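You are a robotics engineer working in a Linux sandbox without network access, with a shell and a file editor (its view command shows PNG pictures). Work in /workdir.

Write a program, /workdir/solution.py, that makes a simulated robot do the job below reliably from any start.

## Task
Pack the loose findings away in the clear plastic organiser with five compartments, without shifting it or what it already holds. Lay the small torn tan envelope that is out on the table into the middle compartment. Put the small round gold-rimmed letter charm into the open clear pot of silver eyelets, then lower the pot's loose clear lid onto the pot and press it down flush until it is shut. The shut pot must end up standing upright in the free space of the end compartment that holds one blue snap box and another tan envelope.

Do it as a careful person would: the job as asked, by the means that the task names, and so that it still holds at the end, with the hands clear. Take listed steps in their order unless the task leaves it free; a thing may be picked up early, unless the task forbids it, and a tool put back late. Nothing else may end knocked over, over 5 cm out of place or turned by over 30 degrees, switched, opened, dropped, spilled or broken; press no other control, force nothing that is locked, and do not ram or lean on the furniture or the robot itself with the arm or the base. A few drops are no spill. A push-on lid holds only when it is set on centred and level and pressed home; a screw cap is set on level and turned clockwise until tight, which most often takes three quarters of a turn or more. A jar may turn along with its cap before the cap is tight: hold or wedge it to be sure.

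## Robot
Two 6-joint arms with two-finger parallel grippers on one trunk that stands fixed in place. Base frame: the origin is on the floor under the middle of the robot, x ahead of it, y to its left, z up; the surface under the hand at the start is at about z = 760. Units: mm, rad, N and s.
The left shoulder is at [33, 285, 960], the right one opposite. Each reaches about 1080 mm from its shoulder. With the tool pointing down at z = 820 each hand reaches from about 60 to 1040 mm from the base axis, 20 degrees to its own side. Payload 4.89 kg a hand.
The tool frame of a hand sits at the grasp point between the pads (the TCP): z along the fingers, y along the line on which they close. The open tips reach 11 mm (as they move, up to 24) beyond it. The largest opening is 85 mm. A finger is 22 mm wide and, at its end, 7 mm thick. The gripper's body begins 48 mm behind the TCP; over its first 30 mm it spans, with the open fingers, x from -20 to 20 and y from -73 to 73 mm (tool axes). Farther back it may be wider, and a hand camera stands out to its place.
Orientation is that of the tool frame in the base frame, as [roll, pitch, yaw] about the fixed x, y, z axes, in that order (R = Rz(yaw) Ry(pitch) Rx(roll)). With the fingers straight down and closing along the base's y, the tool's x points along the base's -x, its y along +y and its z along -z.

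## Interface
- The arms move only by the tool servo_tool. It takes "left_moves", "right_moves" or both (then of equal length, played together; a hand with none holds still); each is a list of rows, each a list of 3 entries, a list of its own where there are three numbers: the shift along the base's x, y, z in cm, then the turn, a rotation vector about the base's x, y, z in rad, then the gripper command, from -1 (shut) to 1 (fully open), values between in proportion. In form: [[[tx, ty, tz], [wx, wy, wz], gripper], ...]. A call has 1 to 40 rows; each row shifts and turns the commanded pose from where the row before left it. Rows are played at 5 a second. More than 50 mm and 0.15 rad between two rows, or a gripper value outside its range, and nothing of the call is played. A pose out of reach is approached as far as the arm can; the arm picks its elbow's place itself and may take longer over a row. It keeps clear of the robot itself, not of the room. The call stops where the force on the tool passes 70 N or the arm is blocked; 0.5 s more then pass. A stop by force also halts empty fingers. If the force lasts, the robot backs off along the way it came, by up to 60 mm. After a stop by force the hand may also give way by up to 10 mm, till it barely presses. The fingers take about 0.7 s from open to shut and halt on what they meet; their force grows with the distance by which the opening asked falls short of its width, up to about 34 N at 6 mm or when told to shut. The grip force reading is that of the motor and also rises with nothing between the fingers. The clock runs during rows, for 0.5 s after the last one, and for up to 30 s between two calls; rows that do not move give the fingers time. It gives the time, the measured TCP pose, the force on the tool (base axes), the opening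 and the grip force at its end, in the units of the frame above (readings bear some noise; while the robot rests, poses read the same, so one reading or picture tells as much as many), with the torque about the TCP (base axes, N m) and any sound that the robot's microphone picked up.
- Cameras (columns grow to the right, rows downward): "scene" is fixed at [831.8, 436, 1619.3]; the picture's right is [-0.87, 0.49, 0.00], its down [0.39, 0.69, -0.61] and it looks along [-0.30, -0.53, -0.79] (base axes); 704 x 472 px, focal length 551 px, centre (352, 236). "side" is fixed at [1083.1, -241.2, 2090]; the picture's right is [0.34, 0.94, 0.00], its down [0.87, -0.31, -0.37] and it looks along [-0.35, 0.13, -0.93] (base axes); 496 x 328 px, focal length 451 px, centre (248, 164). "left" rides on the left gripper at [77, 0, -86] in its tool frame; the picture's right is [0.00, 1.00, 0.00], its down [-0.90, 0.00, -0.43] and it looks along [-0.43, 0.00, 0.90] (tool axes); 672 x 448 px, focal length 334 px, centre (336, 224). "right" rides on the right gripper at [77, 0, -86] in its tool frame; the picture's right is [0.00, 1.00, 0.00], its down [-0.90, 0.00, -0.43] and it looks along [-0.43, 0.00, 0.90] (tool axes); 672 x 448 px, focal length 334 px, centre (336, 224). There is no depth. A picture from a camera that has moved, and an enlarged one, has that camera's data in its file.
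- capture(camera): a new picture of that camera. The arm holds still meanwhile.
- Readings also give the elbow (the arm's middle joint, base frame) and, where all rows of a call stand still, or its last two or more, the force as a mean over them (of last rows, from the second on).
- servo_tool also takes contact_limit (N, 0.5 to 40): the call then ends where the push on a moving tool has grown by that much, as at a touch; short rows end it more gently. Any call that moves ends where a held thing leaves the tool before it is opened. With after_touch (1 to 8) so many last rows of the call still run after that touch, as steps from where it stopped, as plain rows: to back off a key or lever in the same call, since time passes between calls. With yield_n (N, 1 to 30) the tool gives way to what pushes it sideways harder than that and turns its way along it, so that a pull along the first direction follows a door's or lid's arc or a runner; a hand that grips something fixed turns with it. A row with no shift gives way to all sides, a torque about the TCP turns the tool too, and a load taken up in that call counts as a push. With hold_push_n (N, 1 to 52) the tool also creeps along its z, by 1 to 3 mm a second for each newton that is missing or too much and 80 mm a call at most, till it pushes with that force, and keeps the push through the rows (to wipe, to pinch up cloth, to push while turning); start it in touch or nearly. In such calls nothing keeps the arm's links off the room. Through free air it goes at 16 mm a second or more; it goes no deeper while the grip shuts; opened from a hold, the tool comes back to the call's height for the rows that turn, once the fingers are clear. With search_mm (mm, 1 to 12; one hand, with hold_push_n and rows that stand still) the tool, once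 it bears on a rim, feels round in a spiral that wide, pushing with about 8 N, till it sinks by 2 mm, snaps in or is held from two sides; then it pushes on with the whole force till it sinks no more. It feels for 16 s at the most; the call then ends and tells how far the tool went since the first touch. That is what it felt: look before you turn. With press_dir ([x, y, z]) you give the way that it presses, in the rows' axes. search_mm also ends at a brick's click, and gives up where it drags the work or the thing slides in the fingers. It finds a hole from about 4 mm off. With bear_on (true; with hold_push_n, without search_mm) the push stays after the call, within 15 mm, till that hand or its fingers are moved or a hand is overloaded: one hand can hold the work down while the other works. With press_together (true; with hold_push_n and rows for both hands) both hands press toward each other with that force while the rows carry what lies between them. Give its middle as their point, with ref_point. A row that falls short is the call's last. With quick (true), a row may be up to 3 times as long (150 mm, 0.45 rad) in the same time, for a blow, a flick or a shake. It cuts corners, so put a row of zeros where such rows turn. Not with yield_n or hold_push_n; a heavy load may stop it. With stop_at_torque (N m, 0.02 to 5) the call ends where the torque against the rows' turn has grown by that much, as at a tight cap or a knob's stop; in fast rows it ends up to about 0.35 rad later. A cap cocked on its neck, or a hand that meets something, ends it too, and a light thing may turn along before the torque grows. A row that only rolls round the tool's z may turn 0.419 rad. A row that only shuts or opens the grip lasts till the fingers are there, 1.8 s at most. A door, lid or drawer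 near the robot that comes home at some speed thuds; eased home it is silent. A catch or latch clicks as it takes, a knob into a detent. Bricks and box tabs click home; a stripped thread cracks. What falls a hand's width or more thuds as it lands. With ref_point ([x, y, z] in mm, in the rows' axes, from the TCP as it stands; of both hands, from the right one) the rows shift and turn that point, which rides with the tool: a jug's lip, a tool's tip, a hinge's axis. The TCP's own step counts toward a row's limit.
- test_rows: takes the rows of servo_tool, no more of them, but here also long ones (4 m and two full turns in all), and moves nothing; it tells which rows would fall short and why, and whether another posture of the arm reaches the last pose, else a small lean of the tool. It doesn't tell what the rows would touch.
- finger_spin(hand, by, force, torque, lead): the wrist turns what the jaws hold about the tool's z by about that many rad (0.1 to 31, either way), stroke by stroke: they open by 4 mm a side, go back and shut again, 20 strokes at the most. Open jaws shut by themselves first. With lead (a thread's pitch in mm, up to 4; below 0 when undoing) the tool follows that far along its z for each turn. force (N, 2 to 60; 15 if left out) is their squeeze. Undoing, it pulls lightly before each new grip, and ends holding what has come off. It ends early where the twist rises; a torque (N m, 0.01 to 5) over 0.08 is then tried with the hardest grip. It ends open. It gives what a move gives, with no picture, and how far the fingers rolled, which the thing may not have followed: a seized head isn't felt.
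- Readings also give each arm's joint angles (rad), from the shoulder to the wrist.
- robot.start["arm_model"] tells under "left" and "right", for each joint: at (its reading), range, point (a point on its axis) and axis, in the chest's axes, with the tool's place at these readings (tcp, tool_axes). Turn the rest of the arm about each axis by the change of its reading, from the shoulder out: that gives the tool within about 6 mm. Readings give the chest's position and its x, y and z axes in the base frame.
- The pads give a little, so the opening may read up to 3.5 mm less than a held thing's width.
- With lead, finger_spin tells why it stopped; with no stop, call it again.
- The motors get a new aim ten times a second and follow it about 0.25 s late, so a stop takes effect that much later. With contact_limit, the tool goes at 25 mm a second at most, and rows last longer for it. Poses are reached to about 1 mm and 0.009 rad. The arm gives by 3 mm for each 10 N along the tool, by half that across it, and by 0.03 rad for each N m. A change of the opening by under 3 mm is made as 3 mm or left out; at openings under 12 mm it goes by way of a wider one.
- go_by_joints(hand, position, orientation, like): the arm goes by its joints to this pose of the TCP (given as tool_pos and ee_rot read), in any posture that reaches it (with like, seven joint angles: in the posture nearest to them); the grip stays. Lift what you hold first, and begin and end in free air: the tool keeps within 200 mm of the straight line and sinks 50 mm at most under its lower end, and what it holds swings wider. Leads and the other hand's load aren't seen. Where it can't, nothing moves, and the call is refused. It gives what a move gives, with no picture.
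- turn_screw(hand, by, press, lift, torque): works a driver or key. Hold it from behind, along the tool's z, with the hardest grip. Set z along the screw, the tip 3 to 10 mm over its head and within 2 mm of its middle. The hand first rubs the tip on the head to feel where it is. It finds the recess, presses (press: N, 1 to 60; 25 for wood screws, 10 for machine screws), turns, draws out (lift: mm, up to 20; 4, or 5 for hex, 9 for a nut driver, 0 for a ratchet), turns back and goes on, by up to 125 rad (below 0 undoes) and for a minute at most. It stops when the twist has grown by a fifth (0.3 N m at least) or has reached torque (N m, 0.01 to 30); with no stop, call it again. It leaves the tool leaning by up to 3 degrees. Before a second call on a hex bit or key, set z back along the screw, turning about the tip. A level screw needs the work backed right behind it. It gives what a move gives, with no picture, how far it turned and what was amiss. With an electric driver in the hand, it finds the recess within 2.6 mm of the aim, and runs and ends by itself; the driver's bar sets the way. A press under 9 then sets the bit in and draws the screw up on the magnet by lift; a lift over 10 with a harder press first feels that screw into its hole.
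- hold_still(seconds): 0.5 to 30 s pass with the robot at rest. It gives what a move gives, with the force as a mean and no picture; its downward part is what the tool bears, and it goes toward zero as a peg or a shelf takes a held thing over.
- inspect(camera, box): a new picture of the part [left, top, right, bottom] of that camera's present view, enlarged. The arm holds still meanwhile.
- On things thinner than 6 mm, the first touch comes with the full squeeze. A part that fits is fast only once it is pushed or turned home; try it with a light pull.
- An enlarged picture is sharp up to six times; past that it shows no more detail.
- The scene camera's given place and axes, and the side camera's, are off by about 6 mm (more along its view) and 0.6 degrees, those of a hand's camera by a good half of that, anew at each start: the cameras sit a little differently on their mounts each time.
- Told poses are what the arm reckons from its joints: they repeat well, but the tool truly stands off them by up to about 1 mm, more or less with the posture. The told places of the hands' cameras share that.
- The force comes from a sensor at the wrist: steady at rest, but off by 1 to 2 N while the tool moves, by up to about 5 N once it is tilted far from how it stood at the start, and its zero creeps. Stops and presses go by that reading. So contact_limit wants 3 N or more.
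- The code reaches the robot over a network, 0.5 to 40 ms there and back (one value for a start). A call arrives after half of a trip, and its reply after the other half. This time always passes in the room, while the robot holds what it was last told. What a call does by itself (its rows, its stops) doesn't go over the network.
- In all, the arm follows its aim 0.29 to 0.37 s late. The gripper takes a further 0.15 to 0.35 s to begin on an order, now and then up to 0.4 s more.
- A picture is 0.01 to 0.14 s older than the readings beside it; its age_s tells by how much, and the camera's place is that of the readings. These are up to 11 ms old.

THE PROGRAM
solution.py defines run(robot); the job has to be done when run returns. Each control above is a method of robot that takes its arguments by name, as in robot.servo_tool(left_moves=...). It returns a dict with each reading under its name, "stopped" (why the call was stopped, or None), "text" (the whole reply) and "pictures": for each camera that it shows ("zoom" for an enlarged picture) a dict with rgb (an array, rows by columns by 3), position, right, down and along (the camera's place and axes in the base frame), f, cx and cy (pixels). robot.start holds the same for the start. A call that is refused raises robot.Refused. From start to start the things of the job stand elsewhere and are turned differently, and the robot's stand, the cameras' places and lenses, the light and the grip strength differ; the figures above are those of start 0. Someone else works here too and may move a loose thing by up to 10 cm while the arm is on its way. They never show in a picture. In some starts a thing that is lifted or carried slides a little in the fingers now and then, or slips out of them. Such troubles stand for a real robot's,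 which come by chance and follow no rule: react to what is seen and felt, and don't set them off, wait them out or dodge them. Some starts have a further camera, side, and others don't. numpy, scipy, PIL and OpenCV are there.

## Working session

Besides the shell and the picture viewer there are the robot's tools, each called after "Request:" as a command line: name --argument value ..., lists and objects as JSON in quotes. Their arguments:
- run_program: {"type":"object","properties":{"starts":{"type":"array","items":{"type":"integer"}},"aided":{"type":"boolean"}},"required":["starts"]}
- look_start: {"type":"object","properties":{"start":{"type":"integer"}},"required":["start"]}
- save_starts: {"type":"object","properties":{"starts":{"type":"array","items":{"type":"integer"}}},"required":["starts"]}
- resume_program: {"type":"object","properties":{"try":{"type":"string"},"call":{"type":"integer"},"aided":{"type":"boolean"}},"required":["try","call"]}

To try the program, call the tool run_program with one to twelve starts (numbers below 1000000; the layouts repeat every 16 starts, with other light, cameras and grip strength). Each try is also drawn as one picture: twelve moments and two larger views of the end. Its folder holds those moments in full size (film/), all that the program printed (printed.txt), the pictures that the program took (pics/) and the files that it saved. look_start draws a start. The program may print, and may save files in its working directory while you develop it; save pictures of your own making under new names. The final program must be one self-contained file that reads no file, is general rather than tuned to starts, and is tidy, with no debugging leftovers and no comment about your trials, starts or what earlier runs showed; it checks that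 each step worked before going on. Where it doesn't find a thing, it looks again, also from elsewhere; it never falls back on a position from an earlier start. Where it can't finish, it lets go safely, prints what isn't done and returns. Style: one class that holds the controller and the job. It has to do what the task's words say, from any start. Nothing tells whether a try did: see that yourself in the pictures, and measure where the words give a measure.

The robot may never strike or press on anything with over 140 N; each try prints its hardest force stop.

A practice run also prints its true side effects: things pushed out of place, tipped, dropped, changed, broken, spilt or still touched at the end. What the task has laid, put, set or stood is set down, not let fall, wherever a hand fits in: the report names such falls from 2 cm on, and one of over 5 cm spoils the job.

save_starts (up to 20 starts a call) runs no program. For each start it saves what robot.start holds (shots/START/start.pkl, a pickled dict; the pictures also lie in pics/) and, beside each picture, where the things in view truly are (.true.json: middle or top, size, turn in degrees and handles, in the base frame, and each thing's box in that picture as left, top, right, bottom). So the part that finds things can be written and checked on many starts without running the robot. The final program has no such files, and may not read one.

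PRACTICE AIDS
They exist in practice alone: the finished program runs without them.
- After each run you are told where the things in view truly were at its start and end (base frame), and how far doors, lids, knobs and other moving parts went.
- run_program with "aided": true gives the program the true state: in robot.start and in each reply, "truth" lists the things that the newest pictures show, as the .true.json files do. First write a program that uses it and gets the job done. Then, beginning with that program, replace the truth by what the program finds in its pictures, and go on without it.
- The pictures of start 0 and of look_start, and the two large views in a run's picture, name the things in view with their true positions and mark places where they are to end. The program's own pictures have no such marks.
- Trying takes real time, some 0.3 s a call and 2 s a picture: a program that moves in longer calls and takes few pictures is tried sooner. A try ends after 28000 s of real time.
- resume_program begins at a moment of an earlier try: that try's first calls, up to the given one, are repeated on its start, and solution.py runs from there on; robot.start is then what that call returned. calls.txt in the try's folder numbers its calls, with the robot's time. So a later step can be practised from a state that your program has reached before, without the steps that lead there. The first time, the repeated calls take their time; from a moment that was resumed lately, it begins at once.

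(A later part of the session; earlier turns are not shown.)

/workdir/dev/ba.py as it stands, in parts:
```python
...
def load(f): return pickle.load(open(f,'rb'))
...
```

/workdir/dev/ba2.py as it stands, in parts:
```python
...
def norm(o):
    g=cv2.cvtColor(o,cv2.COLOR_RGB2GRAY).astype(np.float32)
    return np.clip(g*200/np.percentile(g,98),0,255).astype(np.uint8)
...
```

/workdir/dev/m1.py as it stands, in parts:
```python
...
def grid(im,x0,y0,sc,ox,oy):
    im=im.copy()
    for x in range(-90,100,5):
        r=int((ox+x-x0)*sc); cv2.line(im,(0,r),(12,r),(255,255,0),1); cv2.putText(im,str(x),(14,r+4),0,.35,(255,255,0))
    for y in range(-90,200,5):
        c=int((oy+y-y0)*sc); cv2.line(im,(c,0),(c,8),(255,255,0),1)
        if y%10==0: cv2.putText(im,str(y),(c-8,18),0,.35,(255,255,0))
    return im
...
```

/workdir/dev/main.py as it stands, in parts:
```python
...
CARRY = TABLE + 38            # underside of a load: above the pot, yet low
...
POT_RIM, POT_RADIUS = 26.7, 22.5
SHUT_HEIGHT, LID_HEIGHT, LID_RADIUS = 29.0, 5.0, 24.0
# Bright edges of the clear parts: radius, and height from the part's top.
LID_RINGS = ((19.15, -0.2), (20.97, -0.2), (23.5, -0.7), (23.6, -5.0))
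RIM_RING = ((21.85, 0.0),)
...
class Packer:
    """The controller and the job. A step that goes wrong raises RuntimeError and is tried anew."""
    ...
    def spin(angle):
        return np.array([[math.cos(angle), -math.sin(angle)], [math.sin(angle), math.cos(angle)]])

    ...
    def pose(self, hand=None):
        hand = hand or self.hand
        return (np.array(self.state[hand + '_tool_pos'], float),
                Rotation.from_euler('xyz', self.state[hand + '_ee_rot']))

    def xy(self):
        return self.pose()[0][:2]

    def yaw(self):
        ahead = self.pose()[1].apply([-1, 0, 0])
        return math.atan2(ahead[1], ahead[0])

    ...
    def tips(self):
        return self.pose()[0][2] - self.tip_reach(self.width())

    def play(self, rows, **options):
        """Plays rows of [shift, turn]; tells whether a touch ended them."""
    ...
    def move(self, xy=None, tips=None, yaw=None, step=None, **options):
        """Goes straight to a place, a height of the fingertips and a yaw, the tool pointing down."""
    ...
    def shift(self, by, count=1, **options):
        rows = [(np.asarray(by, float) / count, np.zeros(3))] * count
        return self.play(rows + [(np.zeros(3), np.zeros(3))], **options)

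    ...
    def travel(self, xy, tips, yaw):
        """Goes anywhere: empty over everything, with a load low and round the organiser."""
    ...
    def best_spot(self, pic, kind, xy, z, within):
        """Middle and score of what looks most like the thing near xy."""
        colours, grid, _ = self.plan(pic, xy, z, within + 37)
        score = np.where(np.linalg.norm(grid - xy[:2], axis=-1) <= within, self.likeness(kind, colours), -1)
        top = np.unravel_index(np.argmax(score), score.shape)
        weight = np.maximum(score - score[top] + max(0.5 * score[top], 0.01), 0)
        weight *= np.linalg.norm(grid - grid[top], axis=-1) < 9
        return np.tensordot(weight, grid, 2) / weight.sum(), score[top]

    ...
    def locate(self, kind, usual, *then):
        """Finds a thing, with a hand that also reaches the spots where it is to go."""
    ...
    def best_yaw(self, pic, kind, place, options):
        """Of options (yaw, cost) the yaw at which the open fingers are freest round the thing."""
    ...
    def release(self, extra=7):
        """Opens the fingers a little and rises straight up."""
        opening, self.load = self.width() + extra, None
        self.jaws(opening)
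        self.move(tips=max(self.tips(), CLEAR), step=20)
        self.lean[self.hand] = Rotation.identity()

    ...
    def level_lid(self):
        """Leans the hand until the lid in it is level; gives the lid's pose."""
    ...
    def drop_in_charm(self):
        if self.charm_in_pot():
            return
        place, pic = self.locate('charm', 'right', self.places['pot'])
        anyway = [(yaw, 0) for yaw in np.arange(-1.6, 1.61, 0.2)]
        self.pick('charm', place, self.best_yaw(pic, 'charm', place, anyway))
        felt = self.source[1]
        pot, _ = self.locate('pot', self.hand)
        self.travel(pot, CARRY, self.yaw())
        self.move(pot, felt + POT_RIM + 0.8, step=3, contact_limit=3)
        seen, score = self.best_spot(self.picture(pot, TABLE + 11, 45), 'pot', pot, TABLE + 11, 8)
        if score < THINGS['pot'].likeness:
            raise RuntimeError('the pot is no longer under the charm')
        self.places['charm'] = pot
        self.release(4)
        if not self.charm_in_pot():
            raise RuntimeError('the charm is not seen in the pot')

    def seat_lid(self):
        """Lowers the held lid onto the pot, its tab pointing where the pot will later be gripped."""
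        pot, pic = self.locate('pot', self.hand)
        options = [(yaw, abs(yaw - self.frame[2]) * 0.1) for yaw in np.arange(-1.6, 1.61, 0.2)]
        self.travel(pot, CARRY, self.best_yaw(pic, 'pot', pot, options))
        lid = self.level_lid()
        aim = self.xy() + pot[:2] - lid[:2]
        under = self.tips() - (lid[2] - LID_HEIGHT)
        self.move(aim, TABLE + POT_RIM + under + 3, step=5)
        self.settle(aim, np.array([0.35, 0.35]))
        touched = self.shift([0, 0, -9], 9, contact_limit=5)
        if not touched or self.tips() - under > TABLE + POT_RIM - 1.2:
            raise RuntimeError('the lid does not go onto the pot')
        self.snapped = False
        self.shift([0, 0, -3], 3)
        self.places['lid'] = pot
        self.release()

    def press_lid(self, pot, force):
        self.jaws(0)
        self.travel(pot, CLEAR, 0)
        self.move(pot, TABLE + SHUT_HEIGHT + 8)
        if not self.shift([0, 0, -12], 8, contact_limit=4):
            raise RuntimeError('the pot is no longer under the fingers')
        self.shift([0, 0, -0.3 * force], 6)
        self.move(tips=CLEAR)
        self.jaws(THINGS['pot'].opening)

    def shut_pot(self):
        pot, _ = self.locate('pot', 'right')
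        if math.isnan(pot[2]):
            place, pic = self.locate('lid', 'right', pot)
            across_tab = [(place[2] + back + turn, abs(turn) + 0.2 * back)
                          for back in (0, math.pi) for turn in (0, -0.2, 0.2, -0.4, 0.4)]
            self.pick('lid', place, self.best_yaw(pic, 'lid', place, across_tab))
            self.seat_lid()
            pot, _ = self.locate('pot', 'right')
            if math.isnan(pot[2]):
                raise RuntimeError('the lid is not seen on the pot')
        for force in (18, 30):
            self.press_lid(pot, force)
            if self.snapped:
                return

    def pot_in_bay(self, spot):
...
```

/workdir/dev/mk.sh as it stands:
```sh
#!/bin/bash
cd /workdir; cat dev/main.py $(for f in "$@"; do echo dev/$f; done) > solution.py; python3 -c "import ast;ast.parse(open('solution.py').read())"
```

```bash
cd /workdir; grep -E "settle|shift 9|held_lid|locate pot" runs/016_start0/log.txt | tail -24 | cut -c1-150; python3 -c "
import numpy as np
print(np.load('runs/012_start0/m.npy',allow_pickle=True).round(4), np.load('runs/012_start0/d.npy',allow_pickle=True))"; cat runs/012_start0/T.json | cut -c1-600
```

```text
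215s locate pot right -> ([650.42 -106.82 nan] .)
217s held_lid -> ([649.72 -106.86 805.25 -0.006 0.002] .) rel [-0.18 0.14 6.47]
233s settle [650.60 -106.95] [0.35 0.35] -> None [650.80 -106.90] 787.67 w 48.10 19.60 F -0.30 
235s shift 9 -> True [651.00 -106.80] 786.97 w 48.10 18.70 F 0.90 
246s locate pot right -> ([650.86 -106.94 nan] .)
265s locate pot right -> ([650.30 -106.51 nan] .)
267s held_lid -> ([650.94 -106.20 804.52 -0.010 -0.009] .) rel [0.14 0.002 6.85]
270s settle [650.16 -106.51] [0.35 0.35] -> None [650.30 -106.20] 788.17 w 48.10 18.70 F 0.00 
272s shift 9 -> True [650.20 -106.40] 786.67 w 48.10 18.30 F 0.70 
283s locate pot right -> ([650.75 -106.81 nan] .)
302s locate pot right -> ([650.64 -106.82 nan] .)
304s held_lid -> ([650.84 -107.03 805.19 -0.001 -0.010] .) rel [0.14 -0.13 6.81]
306s settle [650.49 -106.69] [0.35 0.35] -> None [650.40 -106.80] 788.17 w 48.10 18.90 F -0.50 
308s shift 9 -> True [650.40 -106.80] 786.77 w 48.10 18.40 F 0.60 
319s locate pot right -> ([650.31 -106.74 nan] .)
337s locate pot right -> ([650.21 -106.73 nan] .)
340s held_lid -> ([650.65 -106.12 805.19 -0.010 -0.011] .) rel [0.25 0.18 6.82]
359s settle [649.96 -106.91] [0.35 0.35] -> None [649.50 -107.00] 787.77 w 48.10 18.50 F 0.10 
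360s shift 9 -> True [650.00 -107.00] 786.37 w 48.10 18.90 F -0.30 
371s locate pot right -> ([650.19 -107.04 nan] .)
389s locate pot right -> ([650.22 -106.87 nan] .)
392s held_lid -> ([649.14 -106.63 804.70 -0.010 -0.009] .) rel [-0.86 0.17 6.83]
394s settle [651.08 -107.03] [0.35 0.35] -> None [651.00 -107.30] 787.97 w 48.10 18.50 F -0.10 
396s shift 9 -> True [651.30 -107.00] 784.67 w 48.10 18.80 F 1.00 
[-2.00830e+00  4.35940e+00 -1.07464e+01  2.00000e-03  2.90000e-03
 -4.00000e-04] [-1.94272132e+00  2.72252309e+00 -1.09334851e+01 -5.25975777e-03
  2.61673088e-03 -2.59430895e-03]
{"torn envelope": {"name": "torn envelope", "centre": [640.0, 207.0, 765.0], "size": [44.0, 47.0, 9.0], "yaw": -179.0, "tilt": 0, "foot_top_z": [760.0, 769.0]}, "organiser third bay": {"name": "organiser third bay", "top": [848.0, 49.0, 762.0], "size": [52.0, 150.0], "yaw": -90.0}, "letter charm": {"name": "letter charm", "centre": [665.0, -416.0, 761.0], "size": [19.0, 19.0, 3.0], "yaw": 137.0, "tilt": 0, "foot_top_z": [760.0, 763.0]}, "eyelet pot": {"name": "eyelet pot", "centre": [651.0, -109.0, 773.0], "size": [45.0, 45.0, 27.0], "yaw": 40.0, "tilt": 0, "foot_top_z": [760.0, 787.0]}, "orga
```

```bash
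cd /workdir && awk '$2>228 && $2<238' runs/016_start0/calls.txt | cut -c1-120; cat dev/base.py | head -70
```

```text
139 229.0 s servo_tool
140 230.1 s servo_tool
141 231.2 s servo_tool
142 232.2 s servo_tool
143 233.3 s servo_tool
144 235.0 s servo_tool
145 236.0 s servo_tool
146 237.7 s servo_tool
import math, pickle, time
import numpy as np, cv2
from scipy.spatial.transform import Rotation as Rot

def down(yaw=0.0, pitch=0.0):
    return Rot.from_euler('z', yaw) * Rot.from_euler('y', pitch) * Rot.from_matrix(np.diag([-1., 1., -1.]))

class B:
    def __init__(s, robot):
        s.r = robot; s.last = robot.start
        s.pos = {h: np.array(robot.start[h+'_tool_pos'], float) for h in ('left','right')}
        s.rot = {h: Rot.from_euler('xyz', robot.start[h+'_ee_rot']) for h in ('left','right')}
        s.g = {h: min(1,robot.start[h+'_width']/42.5-1) for h in ('left','right')}
        s.n = 0
    def P(s,h): return np.array(s.last[h+'_tool_pos'],float)
    def R(s,h): return Rot.from_euler('xyz', s.last[h+'_ee_rot'])
    def move(s, h, p=None, R=None, w=None, step=40., rest=0, tag='', **kw):
        p = s.pos[h] if p is None else np.array(p, float)
        R = s.rot[h] if R is None else R
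        if w is not None: s.g[h] = float(np.clip(w/42.5-1,-1,1))
        d = p - s.pos[h]; rv = (R*s.rot[h].inv()).as_rotvec()
        n = max(1, math.ceil(np.linalg.norm(d)/step), math.ceil(np.linalg.norm(rv)/0.14))
        rows = [[list(d/n/10), list(rv/n), s.g[h]]]*n + [[[0,0,0],[0,0,0],s.g[h]]]*rest
        while rows:
            o = s.r.servo_tool(**{h+'_moves': rows[:40]}, **kw); rows = rows[40:]
            s.last = o
            if o['stopped']: break
        s.pos[h] = p; s.rot[h] = R
        if o["stopped"] or any("out of reach" in k for k in o): s.pos[h] = s.P(h); s.rot[h]=s.R(h)
        if tag: print(tag, o[h+'_tool_pos'], 'F', o[h+'_force'],'w', o[h+'_width'], o[h+'_finger_force'], (o['stopped'] or '')[:70])
        return o
    def save(s, name, pic):
        pickle.dump(pic, open(f'{name}.pkl','wb'))
    def snap(s, cam, name):
        o = s.r.capture(camera=cam); pic = o['pictures'][cam]; s.save(name, pic); return pic
    def zoom(s, cam, box, name):
        o = s.r.inspect(camera=cam, box=[int(b) for b in box]); pic = o['pictures']['zoom']; s.save(name, pic); return pic
    def look(s, h, target, dist, yaw=0., pitch=0.):
        R = down(yaw, pitch)
        cam = np.array(target,float) - dist*R.apply([-0.43,0,0.903])
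        return s.move(h, cam - R.apply([77,0,-86]), R, rest=1)
def proj(pic, p):
    d = np.asarray(p,float) - pic['position']
    z = d@pic['along']
    return np.stack([pic['cx']+pic['f']*(d@pic['right'])/z, pic['cy']+pic['f']*(d@pic['down'])/z],-1)
def ext(w): return 10.7+math.sqrt(57.5**2-(w/2-5.5)**2)-44
def tr(o,*names):
    for t in o.get('truth',[]):
        if any(n in t['name'] for n in names): print('   TRUE',t['name'],t.get('centre',t.get('top')),t.get('yaw'),t.get('tilt'),t.get('foot_top_z'))
def extra(o):
    for l in o['text'].split('\n'):
        if not l.startswith(('left_','right_','chest','clock','right joints','left joints')): print('   TXT',l[:200])
class X(B):
    h='right'
    def grip(s,w,tag=''):
        o=s.move(s.h,w=w,rest=3,tag=tag); extra(o); return o
    def pinch(s,c,yaw,wo,w,wc,tip,tag):
        h=s.h
        s.move(h,[*c,850],down(yaw),w=wo)
        if tip is None:
            s.move(h,[*c,765+ext(wo)],step=20,rest=2)
            s.move(h,[*c,755+ext(wo)],step=1,contact_limit=3,tag='##touch')
            s.move(h,s.pos[h]+[0,0,ext(w)-ext(wo)-0.3],rest=1)
        else: s.move(h,[*c,tip+ext(w)],step=20,rest=2)
        return s.grip(wc,'##'+tag)
    def z(s,name):
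        return s.zoom(s.h,[224,208,448,357],name)
    def truth(s,*n):
        tr(s.r.capture(camera=s.h),*n)
```

```bash
cd /workdir && cat > dev/x1.py <<'E'

def X(robot,hand='right',opening=46,load='lid'):
    p=Packer.__new__(Packer); p.robot=robot; p.state=robot.start; p.hand=hand; p.opening={hand:opening}; p.load=load
    p.lean={hand:Rotation.identity()}; p.snapped=False; p.places={}
    return p
def tr(p,*names):
    o=p.robot.capture(camera=p.hand)
    return [(t['name'][-7:],t.get('centre'),t.get('tilt')) for t in o.get('truth',[]) if any(n in t['name'] for n in names)]
def txt(p): return ' | '.join(l for l in p.state['text'].split('\n') if not l.startswith(('left_','right_','chest','clock')))[:230]
def run(robot):
    p=X(robot); c=p.xy().copy(); Z=[(np.zeros(3),np.zeros(3))]
    for off in ((0,0),(1.5,0),(0,-1.5),(-2,1.5)):
        p.move(c+off,789); p.shift([0,0,-7],7,contact_limit=3); a=(p.xy()-c).round(1),round(p.tips(),1); t=p.state['clock']
        try: p.play(Z*3,hold_push_n=5,search_mm=3)
        except RuntimeError as e: print('E',e)
        print(off,a,'->',(p.xy()-c).round(1),round(p.tips(),1),p.state['right_force'],round(p.state['clock']-t),txt(p))
        p.move(tips=792); print('   ',tr(p,'eyelet pot'))
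E
dev/mk.sh x1.py
```

```text
(no output)
```

Request:
resume_program --try "016_start0" --call 143 --aided true

```text
start 0: the program ran to its end; ended at 317 s after 20 calls; force stops 0; side effects: eyelet pot/cap is still touched; picture: runs/017_start0/film.png
truly, at the start (base frame, mm): torn envelope middle [640.0, 207.0, 765.0], turned -179.0 degrees; organiser third bay top [848.0, 49.0, 762.0], turned -90.0 degrees; letter charm middle [665.0, -416.0, 761.0], turned 137.0 degrees; eyelet pot middle [651.0, -109.0, 773.0], turned 40.0 degrees; organiser fifth bay top [848.0, -59.0, 762.0], turned -90.0 degrees; setting mat middle [830.0, -285.0, 761.0], turned -89.0 degrees; gem jar lid middle [779.0, 103.0, 782.0], turned -90.0 degrees; brass button middle [786.0, 175.0, 774.0], turned -70.0 degrees; navy button middle [787.0, 161.0, 774.0], turned -70.0 degrees; eyelet pot lid middle [653.0, -30.0, 762.0], turned -90.0 degrees; purple gem jar middle [792.0, 103.0, 782.0], turned -90.0 degrees
truly, at the end (base frame, mm): torn envelope middle [836.0, 49.0, 769.0], turned -92.0 degrees; organiser third bay top [848.0, 49.0, 762.0], turned -90.0 degrees; letter charm middle [648.0, -98.0, 774.0], turned 137.0 degrees; eyelet pot middle [649.0, -95.0, 773.0], turned 42.0 degrees; organiser fifth bay top [848.0, -59.0, 762.0], turned -90.0 degrees; eyelet pot lid middle [651.0, -103.0, 793.0], turned -91.0 degrees; gold star snap box middle [807.0, -5.0, 773.0], turned -91.0 degrees; pewter flower snap box middle [855.0, -62.0, 773.0], turned -90.0 degrees; ribbon slide middle [807.0, 48.0, 763.0], turned -90.0 degrees; gem jar lid middle [779.0, 103.0, 782.0], turned -90.0 degrees; bronze flower snap box middle [883.0, -5.0, 773.0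], turned -90.0 degrees; bead organiser middle [851.0, 50.0, 787.0], turned -90.0 degrees; purple gem jar middle [792.0, 103.0, 782.0], turned -90.0 degrees; moonstone envelope middle [899.0, -61.0, 777.0], turned -90.0 degrees; setting mat middle [830.0, -285.0, 761.0], turned -89.0 degrees; topaz gem jar middle [812.0, 103.0, 782.0], turned -90.0 degrees
truly, parts that move: yellow setter grip slides from 0 (shut) to 40 (open) mm: -0 at the start, -0 to -0 on the way, -0 at the end; teal setter grip slides from 0 (shut) to 40 (open) mm: -0 at the start, -0 to -0 on the way, -0 at the end; bead scale tare button slides from 0 (shut) to 2 (open) mm: -0 at the start, -0 to -0 on the way, -0 at the end
(0, 0) (array([-0.1, -0.2]), np.float64(787.2)) -> [0.4 2.5] 784.6 [0.1, 0.9, 4.4] 17 right joints allow a turn about the tool's z of: [2.618, -3.316] | the right tool went since the first touch: [0.3, 2.7, -2.6]
    [('let pot', [651.0, -104.0, 773.0], 0), ('pot lid', [653.0, -105.0, 792.0], 0)]
(1.5, 0) (array([ 1.5, -0.1]), np.float64(786.8)) -> [1.1 2.6] 786.6 [-0.7, -0.2, 3.1] 17 right joints allow a turn about the tool's z of: [2.618, -3.316] | the right tool went since the first touch: [-0.6, 2.6, 0.1]
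    [('let pot', [650.0, -101.0, 773.0], 0), ('pot lid', [654.0, -104.0, 793.0], 1)]
(0, -1.5) (array([ 0.7, -1.5]), np.float64(787.0)) -> [-2.2 -0.9] 786.7 [0.9, -2.5, 4.9] 17 right joints allow a turn about the tool's z of: [2.793, -3.316] | the right tool went since the first touch: [-3.0, 0.5, -0.1]
    [('let pot', [649.0, -99.0, 773.0], 0), ('pot lid', [650.0, -107.0, 792.0], 0)]
(-2, 1.5) (array([-1.4,  1. ]), np.float64(787.0)) -> [-2.   4.3] 786.7 [-0.9, -1.2, 3.7] 17 right joints allow a turn about the tool's z of: [2.618, -3.316] | the right tool went since the first touch: [-0.3, 3.0, -0.2]
    [('let pot', [649.0, -95.0, 773.0], 0), ('pot lid', [651.0, -103.0, 793.0], 0)]
```

```bash
cd /workdir && cat > dev/x1.py <<'E'

def X(robot,hand='right',opening=46,load='lid'):
    p=Packer.__new__(Packer); p.robot=robot; p.state=robot.start; p.hand=hand; p.opening={hand:opening}; p.load=load
    p.lean={hand:Rotation.identity()}; p.snapped=False; p.places={}
    return p
def tr(p,*names):
    o=p.robot.capture(camera=p.hand)
    return {t['name']:(t.get('centre'),t.get('tilt')) for t in o.get('truth',[]) if any(n in t['name'] for n in names)}
def txt(p): return ' | '.join(l for l in p.state['text'].split('\n') if not l.startswith(('left_','right_','chest','clock')))[:230]
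def run(robot):
    p=X(robot); Z=np.zeros(3)
    for off in ((0,0),(1.2,0),(0,-1.2),(-1.2,1.2),(0,1.5),(1,-1.5)):
        p.move(tips=794); t=tr(p,'eyelet pot'); pot=np.array(t['eyelet pot'][0][:2])
        p.move(pot+off,794,0)
        u=np.array([-1.,0,0]); axis=np.array([0,-1.,0]); TILT=0.2
        edge=np.r_[23*u[:2],p.tips()-p.pose()[0][2]]
        p.play([((2.5*u+[0,0,-4])/3,axis*TILT/3)]*3+[(Z,Z)],ref_point=list(edge))
        z0=p.pose()[0][2]
        a=p.shift([0,0,-9],9,contact_limit=3); depth=786.7-(790+p.pose()[0][2]-z0)
        edge=Rotation.from_rotvec(axis*TILT).apply(edge)
        p.play([([0,0,0.7],Z)]+[(-1.5*u,Z)]*3+[(-0.4*u,-axis*TILT/5)]*5+[(Z,Z)],ref_point=list(edge))
        f=p.state['right_force']; z1=p.tips()
        p.shift([0,0,-4],4,contact_limit=4)
        print(off,pot,a,round(depth,1),'lev',round(z1,1),f,'seat',round(p.tips(),1),p.snapped,list(tr(p,'eyelet pot').values()))
E
dev/mk.sh x1.py
```

```text
(no output)
```

Request:
resume_program --try "016_start0" --call 143 --aided true

```text
start 0: the program ran to its end; ended at 295 s after 48 calls; force stops 0; side effects: eyelet pot/cap is still touched; picture: runs/018_start0/film.png
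truly, at the start (base frame, mm): torn envelope middle [640.0, 207.0, 765.0], turned -179.0 degrees; organiser third bay top [848.0, 49.0, 762.0], turned -90.0 degrees; letter charm middle [665.0, -416.0, 761.0], turned 137.0 degrees; eyelet pot middle [651.0, -109.0, 773.0], turned 40.0 degrees; organiser fifth bay top [848.0, -59.0, 762.0], turned -90.0 degrees; setting mat middle [830.0, -285.0, 761.0], turned -89.0 degrees; gem jar lid middle [779.0, 103.0, 782.0], turned -90.0 degrees; brass button middle [786.0, 175.0, 774.0], turned -70.0 degrees; navy button middle [787.0, 161.0, 774.0], turned -70.0 degrees; eyelet pot lid middle [653.0, -30.0, 762.0], turned -90.0 degrees; purple gem jar middle [792.0, 103.0, 782.0], turned -90.0 degrees
truly, at the end (base frame, mm): torn envelope middle [836.0, 49.0, 769.0], turned -92.0 degrees; organiser third bay top [848.0, 49.0, 762.0], turned -90.0 degrees; letter charm middle [673.0, -109.0, 773.0], turned 139.0 degrees; eyelet pot middle [674.0, -106.0, 774.0], turned 43.0 degrees; organiser fifth bay top [848.0, -59.0, 762.0], turned -90.0 degrees; eyelet pot lid middle [677.0, -106.0, 787.0], turned -92.0 degrees; gold star snap box middle [807.0, -5.0, 773.0], turned -91.0 degrees; pewter flower snap box middle [855.0, -62.0, 773.0], turned -90.0 degrees; ribbon slide middle [807.0, 48.0, 763.0], turned -90.0 degrees; bronze flower snap box middle [883.0, -5.0, 773.0], turned -90.0 degrees; moonstone envelope middle [899.0, -61.0, 777.0], turned -90.0 degrees; gem jar lid middle [779.0, 103.0, 782.0], turned -90.0 degrees; bead organiser middle [851.0, 50.0, 787.0], turned -90.0 degrees; setting mat middle [830.0, -285.0, 761.0], turned -89.0 degrees; purple gem jar middle [792.0, 103.0, 782.0], turned -90.0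 degrees; topaz gem jar middle [812.0, 103.0, 782.0], turned -90.0 degrees
(0, 0) [ 651. -107.] True 5.0 lev 784.6 [-0.4, -0.9, 3.0] seat 784.7 False [([654.0, -107.0, 773.0], 0), ([657.0, -107.0, 787.0], 1)]
(1.2, 0) [ 654. -107.] True 3.0 lev 784.9 [-0.2, -0.9, 0.0] seat 784.9 False [([659.0, -106.0, 774.0], 0), ([662.0, -106.0, 787.0], 1)]
(0, -1.2) [ 659. -106.] True 4.2 lev 784.9 [0.2, -0.4, 3.0] seat 785.0 False [([663.0, -107.0, 773.0], 0), ([666.0, -107.0, 787.0], 1)]
(-1.2, 1.2) [ 663. -107.] True 4.0 lev 785.0 [-1.2, -0.1, 2.3] seat 785.0 False [([666.0, -106.0, 774.0], 0), ([669.0, -106.0, 787.0], 1)]
(0, 1.5) [ 666. -106.] False 4.8 lev 784.6 [-1.2, -0.9, 4.9] seat 784.9 False [([670.0, -104.0, 773.0], 0), ([673.0, -104.0, 787.0], 2)]
(1, -1.5) [ 669. -104.] True 4.2 lev 784.8 [-1.0, -0.4, 4.1] seat 784.1 True [([674.0, -106.0, 774.0], 2), ([677.0, -106.0, 787.0], 2)]
```

```bash
cd /workdir && python3 - <<'E'
s=open('dev/main.py').read()
a=s.index("    def seat_lid(self):"); b=s.index("    def press_lid(")
s=s[:a]+'''    def seat_lid(self):
        """Hooks the tilted lid over the rim and draws the pot along, which centres it; then presses."""
        pot, pic = self.locate('pot', self.hand)
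        options = [(yaw, abs(yaw - self.frame[2]) * 0.1) for yaw in np.arange(-1.6, 1.61, 0.2)]
        self.travel(pot, CARRY, self.best_yaw(pic, 'pot', pot, options))
        lid = self.level_lid()
        rim = self.source[1] + POT_RIM
        ahead = np.r_[self.spin(self.yaw())[:, 0], 0]
        tilt, still = LID_TILT * np.cross(ahead, [0, 0, 1]), np.zeros(3)
        edge = np.r_[lid[:2], self.tips()] - POT_RADIUS * ahead - self.pose()[0]
        way = np.r_[pot[:2] - lid[:2], rim + 3 - self.tips()] - 2.5 * ahead
        self.play([(way / 3, tilt / 3)] * 3 + [(still, still)], ref_point=edge.tolist())
        self.shift([0, 0, -6.5], 6, contact_limit=3)
        self.play([([0, 0, 0.7], still)] + [(1.5 * ahead, still)] * 3 + [(0.4 * ahead, -tilt / 5)] * 5
                  + [(still, still)], ref_point=Rotation.from_rotvec(tilt).apply(edge).tolist())
        self.snapped = False
        if not self.shift([0, 0, -5], 5, contact_limit=4) or self.tips() > rim - 0.6:
            if not self.snapped:
                raise RuntimeError('the lid does not go onto the pot')
        self.shift([0, 0, -3], 3)
        self.places['lid'] = self.places['pot'] = np.r_[self.xy(), 0]
        self.release()

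'''+s[b:]
s=s.replace("SHUT_HEIGHT, LID_HEIGHT, LID_RADIUS = 29.0, 5.0, 24.0\n","SHUT_HEIGHT, LID_HEIGHT, LID_RADIUS = 29.0, 5.0, 24.0\nLID_TILT = 0.2\n")
s=s.replace("""        for force in (18, 30):
            self.press_lid(pot, force)
            if self.snapped:
                return
""","""        for force in (18, 30):
            if not self.snapped:
                self.press_lid(pot, force)
""")
s=s.replace("np.linalg.norm(grid - grid[top], axis=-1) < 9","np.linalg.norm(grid - grid[top], axis=-1) < 22")
s=s.replace("felt + POT_RIM + 0.8","felt + POT_RIM + 2")
open('dev/main.py','w').write(s)
E
dev/mk.sh dbg.py
```

```text
(no output)
```

Request:
run_program --starts '[0,1,2]'

```text
start 0: the program ran to its end; ended at 636 s after 400 calls; force stops 1, the hardest at 70 N; side effects: none; picture: runs/019_start0/film.png
truly, at the start (base frame, mm): torn envelope middle [640.0, 207.0, 765.0], turned -179.0 degrees; organiser third bay top [848.0, 49.0, 762.0], turned -90.0 degrees; letter charm middle [665.0, -416.0, 761.0], turned 137.0 degrees; eyelet pot middle [651.0, -109.0, 773.0], turned 40.0 degrees; organiser fifth bay top [848.0, -59.0, 762.0], turned -90.0 degrees; setting mat middle [830.0, -285.0, 761.0], turned -89.0 degrees; gem jar lid middle [779.0, 103.0, 782.0], turned -90.0 degrees; brass button middle [786.0, 175.0, 774.0], turned -70.0 degrees; navy button middle [787.0, 161.0, 774.0], turned -70.0 degrees; eyelet pot lid middle [653.0, -30.0, 762.0], turned -90.0 degrees; purple gem jar middle [792.0, 103.0, 782.0], turned -90.0 degrees
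truly, at the end (base frame, mm): torn envelope middle [831.0, 48.0, 769.0], turned 90.0 degrees; organiser third bay top [848.0, 49.0, 762.0], turned -90.0 degrees; letter charm middle [793.0, -61.0, 776.0], turned 153.0 degrees; eyelet pot middle [796.0, -58.0, 775.0], turned 40.0 degrees; organiser fifth bay top [848.0, -59.0, 762.0], turned -90.0 degrees
truly, parts that move: yellow setter grip slides from 0 (shut) to 40 (open) mm: -0 at the start, -0 to -0 on the way, -0 at the end; teal setter grip slides from 0 (shut) to 40 (open) mm: -0 at the start, -0 to -0 on the way, -0 at the end; bead scale tare button slides from 0 (shut) to 2 (open) mm: -0 at the start, -0 to -0 on the way, -0 at the end; organiser lid turns from 0 (shut) to 144 (open) degrees: 144.1 at the start, 144.1 to 144.3 on the way, 144.3 at the end; press lever turns from -48 (shut) to 1 (open) degrees: -48 at the start, -48 to -48 on the way, -48 at the end
lay the envelope into the middle compartment: the fingers missed the envelope
stand the pot in the end compartment: the pot is not seen standing in the end compartment
stand the pot in the end compartment: the pot is nowhere to be seen
stand the pot in the end compartment: the pot is nowhere to be seen
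stand the pot in the end compartment: stopped in row 11 (left hand): the force on the tool passed its limit at 70 N (the readings are from after the stop); the commanded pose is now the measured one
stand the pot in the end compartment: the pot is nowhere to be seen
Not done: stand the pot in the end compartment

start 1: the program ran to its end; ended at 308 s after 192 calls; force stops 0; side effects: none; picture: runs/019_start1/film.png
truly, at the start (base frame, mm): torn envelope middle [489.0, 112.0, 765.0], turned -169.0 degrees; organiser third bay top [798.0, 99.0, 762.0], turned -90.0 degrees; letter charm middle [458.0, -351.0, 761.0], turned 69.0 degrees; eyelet pot middle [669.0, -41.0, 773.0], turned -94.0 degrees; organiser fifth bay top [798.0, -9.0, 762.0], turned -90.0 degrees; gem jar lid middle [729.0, 153.0, 782.0], turned -90.0 degrees; eyelet pot lid middle [603.0, 20.0, 762.0], turned -90.0 degrees; purple gem jar middle [742.0, 153.0, 782.0], turned -90.0 degrees; jet button middle [728.0, 233.0, 773.0], turned -70.0 degrees; navy button middle [737.0, 211.0, 774.0], turned -70.0 degrees; brass button middle [736.0, 225.0, 774.0], turned -70.0 degrees; topaz gem jar middle [762.0, 153.0, 782.0], turned -90.0 degrees; green button middle [749.0, 232.0, 774.0], turned -70.0 degrees; cream button middle [761.0, 212.0, 774.0], turned -70.0 degrees; brad box middle [749.0, 212.0, 767.0], turned -90.0 degrees; maroon button middle [760.0, 232.0, 774.0], turned -70.0 degrees
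truly, at the end (base frame, mm): torn envelope middle [785.0, 99.0, 769.0], turned -89.0 degrees; organiser third bay top [798.0, 99.0, 762.0], turned -90.0 degrees; letter charm middle [748.0, -5.0, 776.0], turned 37.0 degrees; eyelet pot middle [746.0, -9.0, 775.0], turned -93.0 degrees; organiser fifth bay top [798.0, -9.0, 762.0], turned -90.0 degrees
truly, parts that move: yellow setter grip slides from 0 (shut) to 40 (open) mm: -0 at the start, -0 to -0 on the way, -0 at the end; teal setter grip slides from 0 (shut) to 40 (open) mm: -0 at the start, -0 to -0 on the way, -0 at the end; red setter grip slides from 0 (shut) to 40 (open) mm: -0 at the start, -0 to -0 on the way, -0 at the end; organiser lid turns from 0 (shut) to 144 (open) degrees: 144.1 at the start, 144.1 to 144.1 on the way, 144.1 at the end; bead scale tare button slides from 0 (shut) to 2 (open) mm: -0 at the start, -0 to -0 on the way, -0 at the end
put the charm into the pot: the fingers missed the charm
All is packed.

start 2: the program ran to its end; ended at 314 s after 192 calls; force stops 0; side effects: torn envelope was let fall 3 cm into its place; picture: runs/019_start2/film.png
truly, at the start (base frame, mm): torn envelope middle [482.0, 39.0, 765.0], turned 165.0 degrees; organiser third bay top [748.0, 49.0, 762.0], turned -90.0 degrees; letter charm middle [437.0, -176.0, 761.0], turned 97.0 degrees; eyelet pot middle [415.0, -224.0, 773.0], turned 90.0 degrees; organiser fifth bay top [748.0, -59.0, 762.0], turned -90.0 degrees; eyelet dish middle [750.0, -480.0, 772.0], turned -90.0 degrees; brass button middle [686.0, 175.0, 774.0], turned -70.0 degrees; navy button middle [687.0, 161.0, 774.0], turned -70.0 degrees; gem jar lid middle [679.0, 103.0, 782.0],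 turned -90.0 degrees; green button middle [699.0, 182.0, 774.0], turned -70.0 degrees; purple gem jar middle [692.0, 103.0, 782.0], turned -90.0 degrees; maroon button middle [710.0, 182.0, 774.0], turned -70.0 degrees; setting mat middle [730.0, -285.0, 761.0], turned -88.0 degrees; cream button middle [711.0, 162.0, 774.0], turned -70.0 degrees; brad box middle [699.0, 162.0, 767.0], turned -90.0 degrees; black button middle [721.0, 182.0, 773.0], turned -70.0 degrees
truly, at the end (base frame, mm): torn envelope middle [735.0, 52.0, 769.0], turned 106.0 degrees; organiser third bay top [748.0, 49.0, 762.0], turned -90.0 degrees; letter charm middle [695.0, -61.0, 776.0], turned 93.0 degrees; eyelet pot middle [696.0, -58.0, 775.0], turned 88.0 degrees; organiser fifth bay top [748.0, -59.0, 762.0], turned -90.0 degrees; press lever middle [801.0, 540.0, 902.0], turned to -48.0 degrees (shut -48.0, open 1.0)
truly, parts that move: press lever turns from -48 (shut) to 1 (open) degrees: -48 at the start, -48 to -48 on the way, -48 at the end; yellow setter grip slides from 0 (shut) to 40 (open) mm: -0 at the start, -0 to -0 on the way, -0 at the end; organiser lid turns from 0 (shut) to 144 (open) degrees: 144.1 at the start, 144.1 to 144.1 on the way, 144.1 at the end; red setter grip slides from 0 (shut) to 40 (open) mm: -0 at the start, -0 to -0 on the way, -0 at the end; teal setter grip slides from 0 (shut) to 40 (open) mm: -0 at the start, -0 to -0 on the way, -0 at the end
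lay the envelope into the middle compartment: the envelope slipped out of the fingers
lay the envelope into the middle compartment: the envelope slipped out of the fingers
lay the envelope into the middle compartment: the envelope slipped out of the fingers
All is packed.
```

```bash
cd /workdir && f(){ grep -vE "spot_organiser|best_spot|fit_rings" $1 | cut -c1-140; }; f runs/019_start0/log.txt | awk '$1+0>60 && $1+0<100' | head -14; echo ...; grep -vE "spot_organiser|best_spot" runs/019_start0/log.txt | cut -c1-140 | awk '/measure_gap/{p=1} p' | head -32; echo; echo S2; f runs/019_start2/log.txt | awk '$1+0>55' | head -48
```

```text
65s calibrate -> None left [1.85 -1.78 4.50 -0.002 -0.004 -0.002] [819.07 -52.26 -0.001]
69s fit_envelope [642.05 205.08] 765.00 -> ([640.55 206.58 1.57] 0.92)
69s locate envelope left [833.00 46.60] -> ([640.55 206.58 1.57] .)
69s best_yaw envelope [640.55 206.58 1.57] -> 0.00
72s jaws 60 -> None [692.20 201.60] 837.30 w 60.50 0.20 F 0.80 
80s shift 10 -> True [640.20 206.40] 764.80 w 60.50 0.20 F 2.40 
81s shift -> False [640.30 206.60] 767.10 w 60.50 0.00 F 0.50 
83s jaws 43 -> None [640.30 206.60] 763.90 w 43.20 0.10 F 0.40 
84s jaws 60 -> None [640.30 206.60] 767.20 w 60.50 0.10 F 0.50 
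84s pick RAISED RuntimeError('the fingers missed the envelope')
92s fit_envelope [649.15 266.56] 765.00 -> ([647.65 268.06 1.43] 0.93)
92s locate envelope left [833.70 47.72] -> ([647.65 268.06 1.43] .)
92s best_yaw envelope [647.65 268.06 1.43] -> -0.14
94s jaws 60 -> None [699.20 274.00] 845.30 w 60.50 0.10 F 1.30 
...
258s measure_gap -> [796.76 -59.15] [820.32 -50.74 -0.008] [-23.49 -8.60]
260s fit_rings [651.28 -104.85 789.00] 13 3 -> ([654.29 -109.74 791.25 0.000 0.000] 0.81)
260s locate pot right [796.76 -59.15] -> ([654.29 -109.74 0.000] .)
260s best_yaw pot [654.29 -109.74 0.000] -> 0.00
262s jaws 58 -> None [702.20 -109.70] 844.71 w 57.50 0.00 F -0.60 
269s jaws 46 -> None [654.20 -109.60] 783.57 w 48.10 19.10 F 0.00 
271s pick pot [654.29 -109.74 0.000] 0.00 -> None
271s fit_rings [654.00 -109.70 826.47] 4 5 -> ([654.41 -109.70 828.05 -0.008 -0.015] 0.77)
271s held_lid -> ([654.41 -109.70 828.05 -0.008 -0.015] .) rel [0.41 0.000 7.07]
273s fit_rings [719.10 -58.50 826.57] 4 5 -> ([719.23 -58.78 828.15 -0.006 -0.003] 0.79)
273s held_lid -> ([719.23 -58.78 828.15 -0.006 -0.003] .) rel [0.13 -0.28 7.07]
277s fit_rings [796.60 -59.00 849.27] 4 5 -> ([796.81 -59.24 850.58 -0.006 0.002] 0.86)
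277s held_lid -> ([796.81 -59.24 850.58 -0.006 0.002] .) rel [0.21 -0.24 6.81]
277s settle [796.55 -58.90] [0.20 1.00] -0.01 -> None [796.60 -59.00] 843.77 w 48.10 18.90 F -0.80 
281s fit_rings [796.60 -59.20 820.17] 4 5 -> ([796.85 -59.23 821.75 -0.007 0.002] 0.87)
281s held_lid -> ([796.85 -59.23 821.75 -0.007 0.002] .) rel [0.25 -0.035 7.08]
281s settle [796.51 -59.11] [0.20 1.00] -0.01 -> None [796.60 -59.20] 814.67 w 48.10 18.80 F -1.20 
283s jaws 54.10 -> None [796.60 -59.20] 815.87 w 54.00 0.00 F -0.90 
284s release 6 -> None
286s fit_rings [796.76 -59.15 791.00] 5 5 -> ([796.63 -58.71 794.02 0.009 -0.013] 0.90)
286s pot_in_bay [796.76 -59.15] -> False
294s measure_gap -> [804.66 -59.91] [828.15 -51.17 0.006] [-23.55 -8.60]
313s survey -> None [819.07 -52.26 -0.001] (envelope ([788.40 515.70] [868.40 521.70])) (charm ([470.00 459.40])) (lid ()) (pot ([853.50 -48
328s fit_rings [853.32 -482.29 789.00] 13 3 -> ([846.48 -484.62 790.42 0.000 0.000] 0.06)
328s fit_rings [853.32 -482.29 786.70] 13 2 -> ([847.65 -487.01 786.70 0.000 0.000] 0.11)
344s survey -> None [819.07 -52.26 -0.001] (envelope ([456.40 550.30] [789.00 513.20] [788.00 573.20])) (charm ([465.40 598.30] [463.20 -548
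358s fit_rings [853.10 -482.32 789.00] 13 3 -> ([849.38 -485.04 787.49 0.000 0.000] 0.06)
358s fit_rings [853.10 -482.32 786.70] 13 2 -> ([847.16 -486.80 786.70 0.000 0.000] 0.10)
367s fit_rings [867.40 661.32 789.00] 13 3 -> ([861.53 660.40 788.62 0.000 0.000] 0.04)
367s fit_rings [867.40 661.32 786.70] 13 2 -> ([855.25 674.00 786.70 0.000 0.000] 0.18)
367s locate RAISED RuntimeError('the pot is nowhere to be seen')
381s measure_gap -> [797.30 -58.05] [821.43 -50.13 -0.029] [-23.90 -8.60]

S2
66s calibrate -> None left [-0.38 -1.56 -2.26 0.002 -0.000 0.001] [719.87 -51.25 -0.003]
70s fit_envelope [484.32 35.75] 765.00 -> ([483.32 38.25 1.29] 0.92)
70s locate envelope left [736.30 49.90] -> ([483.32 38.25 1.29] .)
70s best_yaw envelope [483.32 38.25 1.29] -> -0.28
72s jaws 60 -> None [530.10 29.80] 836.85 w 60.30 0.10 F 0.10 
81s shift 10 -> True [483.90 37.60] 760.45 w 60.30 0.10 F 0.60 
82s shift -> False [484.10 37.50] 762.55 w 60.30 0.10 F 0.20 
85s jaws 43 -> None [484.20 37.70] 760.41 w 46.50 6.40 F 0.20 
86s pick envelope [483.32 38.25 1.29] -0.28 -> None
88s TEXT [562.50 44.10] 797.06 stopped in row 8 (left hand): the held thing left the tool; the commanded pose is now the measured one
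94s fit_envelope [532.11 40.20] 765.00 -> ([531.61 42.20 0.91] 0.92)
94s locate envelope left [734.65 48.71] -> ([531.61 42.20 0.91] .)
94s best_yaw envelope [531.61 42.20 0.91] -> -0.66
96s jaws 60 -> None [584.00 43.10] 848.08 w 60.00 0.20 F 0.30 
105s shift 10 -> True [531.90 42.50] 760.58 w 60.00 0.40 F 1.00 
106s shift -> False [532.10 42.40] 762.58 w 60.00 0.10 F 0.30 
108s jaws 43 -> None [531.50 42.60] 761.11 w 45.90 6.10 F 2.50 
109s TEXT [531.60 42.20] 795.86 stopped in row 5 (left hand): the held thing left the tool; the commanded pose is now the measured one
109s pick RAISED RuntimeError('the envelope slipped out of the fingers')
113s fit_envelope [532.86 39.05] 765.00 -> ([532.36 41.05 0.91] 0.92)
113s locate envelope left [734.65 48.71] -> ([532.36 41.05 0.91] .)
113s best_yaw envelope [532.36 41.05 0.91] -> -0.66
115s jaws 60 -> None [580.20 42.20] 848.18 w 60.00 0.00 F 0.40 
124s shift 10 -> True [532.40 41.40] 760.58 w 60.00 0.00 F 0.70 
125s shift -> False [532.40 41.30] 763.08 w 60.00 0.10 F 0.00 
127s jaws 43 -> None [532.40 41.30] 760.51 w 45.90 6.30 F 0.40 
128s pick envelope [532.36 41.05 0.91] -0.66 -> None
134s fit_envelope [734.70 49.10] 825.96 -> ([734.20 51.10 0.000] 0.77)
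136s fit_envelope [734.30 46.90] 825.76 -> ([733.80 48.90 0.000] 0.76)
139s TEXT [735.30 46.20] 792.76 stopped in row 10 (left hand): the held thing left the tool; the commanded pose is now the measured one
142s fit_envelope [734.06 48.36] 770.00 -> ([735.56 50.36 0.24] 0.93)
142s envelope_in_bay -> True
148s jaws 85 -> None [420.30 -449.40] 1090.47 w 85.20 0.20 F -0.10 
178s calibrate -> None right [0.95 -1.88 -5.52 -0.007 0.003 0.001] [718.93 -49.28 -0.005]
182s locate pot right -> ([414.01 -222.98 nan] .)
182s charm_in_pot -> False
183s locate charm right [414.01 -222.98 nan] -> ([436.62 -173.98 0.000] .)
183s best_yaw charm [436.62 -173.98 0.000] -> 0.40
185s jaws 28 -> None [489.80 -173.50] 832.20 w 27.60 0.10 F 0.20 
194s shift 10 -> True [437.10 -173.90] 759.80 w 27.60 0.10 F 0.60 
195s shift -> False [437.00 -173.90] 759.80 w 27.60 0.10 F 0.50 
197s jaws 15 -> None [437.00 -173.80] 759.84 w 18.90 18.90 F 0.90 
199s pick charm [436.62 -173.98 0.000] 0.40 -> None
201s locate pot right -> ([413.68 -223.02 nan] .)
206s jaws 22.90 -> None [412.90 -223.10] 788.40 w 22.80 0.00 F 0.50 
208s release 4 -> None
209s locate pot right -> ([413.95 -222.98 nan] .)
209s charm_in_pot -> True
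```

```bash
cd /workdir && grep -B7 -A2 "70 N\|passed its" runs/019_start0/log.txt | cut -c1-170 | head -30; grep -n "TEXT" runs/019_start0/log.txt | cut -c1-170| head; for s in 1 2; do grep -E "held_lid|locate lid|pot_in_bay|measure_gap|snap" runs/019_start$s/log.txt | cut -c1-130;  grep -B1 -E "locate lid|pot_in_bay" runs/019_start$s/log.txt | grep fit_rings | cut -c1-130; done; grep -B12 "missed the charm" runs/019_start1/log.txt | grep -E "shift|jaws|locate"| cut -c1-130;  grep -A12 "missed the charm" runs/019_start1/log.txt | grep -E "locate"| cut -c1-130
```

```text
484s fit_rings [867.52 660.85 789.00] 13 3 -> ([874.29 663.63 787.07 0.000 0.000] 0.04)
484s fit_rings [867.52 660.85 786.70] 13 2 -> ([869.05 673.65 786.70 0.000 0.000] 0.08)
500s survey -> None [819.07 -52.26 -0.001] (envelope ([788.50 515.20] [920.50 502.20])) (charm ([469.30 458.20])) (lid ()) (pot ([853.30 -480.10]))
512s best_spot pot [853.30 -480.10] 771.00 32 -> ([853.12 -482.58] 0.52)
512s fit_rings [853.12 -482.58 789.00] 13 3 -> ([846.79 -484.76 789.24 0.000 0.000] 0.06)
512s fit_rings [853.12 -482.58 786.70] 13 2 -> ([847.40 -487.00 786.70 0.000 0.000] 0.12)
525s survey -> None [819.07 -52.26 -0.001] (envelope ([456.40 550.50] [788.80 512.90] [787.80 573.90])) (charm ([465.40 591.50] [463.60 -550.50])) (lid ()) (pot ([857.80 
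534s locate RAISED RuntimeError('stopped in row 11 (left hand): the force on the tool passed its limit at 70 N (the readings are from after
548s measure_gap -> [804.44 -60.45] [827.54 -51.46 0.017] [-23.25 -8.60]
556s best_spot pot [857.80 658.90] 771.00 32 -> ([867.49 661.14] 0.70)
103:247s TEXT [654.60 -109.50] 840.26 heard: snap
206s locate lid right [668.75 -41.59 nan] -> ([600.33 19.34 0.035] .)
226s held_lid -> ([668.18 -41.34 801.97 -0.005 0.006] .) rel [-0.32 -0.54 4.21]
252s TEXT [672.40 -41.70] 839.76 heard: snap
262s measure_gap -> [746.33 -9.80] [770.02 -1.31 -0.005] [-23.64 -8.60]
274s held_lid -> ([672.42 -42.24 827.10 0.010 0.003] .) rel [0.32 -0.84 6.30]
276s held_lid -> ([668.84 -9.42 826.92 0.011 0.001] .) rel [0.038 -0.72 6.32]
280s held_lid -> ([746.87 -10.73 849.80 0.010 0.002] .) rel [0.27 -0.73 6.19]
298s held_lid -> ([746.24 -8.92 821.24 0.010 0.004] .) rel [-0.16 -0.62 6.53]
302s pot_in_bay [746.33 -9.80] -> True
206s fit_rings [601.23 19.08 765.00] 5 3 -> ([600.33 19.34 765.44 0.000 0.000] 0.86)
302s fit_rings [746.33 -9.80 791.00] 5 5 -> ([745.45 -9.07 792.43 0.044 -0.017] 0.89)
215s locate lid right [413.93 -222.99 nan] -> ([549.37 -29.16 0.035] .)
234s held_lid -> ([413.33 -222.82 803.98 -0.007 -0.005] .) rel [-0.47 0.18 5.93]
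260s TEXT [417.60 -221.60] 787.96 heard: snap
260s shift 6 -> False [417.60 -221.60] 787.96 w 0.00 15.00 F 9.60 snap
273s measure_gap -> [695.83 -57.77] [719.22 -49.28 -0.005] [-23.35 -8.60]
286s held_lid -> ([417.85 -222.59 826.13 -0.007 -0.008] .) rel [-0.55 0.21 5.97]
290s held_lid -> ([617.15 -56.52 825.47 -0.001 0.017] .) rel [-0.25 0.18 4.21]
295s held_lid -> ([696.28 -57.70 847.61 0.003 0.024] .) rel [0.18 -0.002 4.05]
300s held_lid -> ([695.55 -57.38 818.04 0.009 0.010] .) rel [-0.053 -0.28 3.78]
309s pot_in_bay [695.83 -57.77] -> True
215s fit_rings [550.47 -29.55 765.00] 5 3 -> ([549.37 -29.16 766.06 0.000 0.000] 0.84)
309s fit_rings [695.83 -57.77 791.00] 5 5 -> ([695.44 -57.01 792.57 0.004 -0.011] 0.84)
144s locate pot right -> ([668.28 -41.75 nan] .)
147s locate charm right [668.28 -41.75 nan] -> ([458.59 -351.11 0.000] .)
150s jaws 28 -> None [503.20 -347.50] 832.27 w 28.50 0.00 F -0.20 
158s shift 10 -> True [459.10 -351.80] 760.57 w 28.50 0.10 F 1.00 
159s shift -> False [459.00 -351.80] 760.57 w 28.50 0.00 F 0.60 
161s jaws 15 -> None [459.10 -351.60] 760.44 w 15.30 0.70 F 2.30 
162s jaws 28 -> None [459.10 -351.60] 761.07 w 28.50 0.10 F 0.30 
166s locate pot right -> ([668.69 -41.81 nan] .)
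173s locate charm right [668.69 -41.81 nan] -> ([453.46 -439.88 0.000] .)
```

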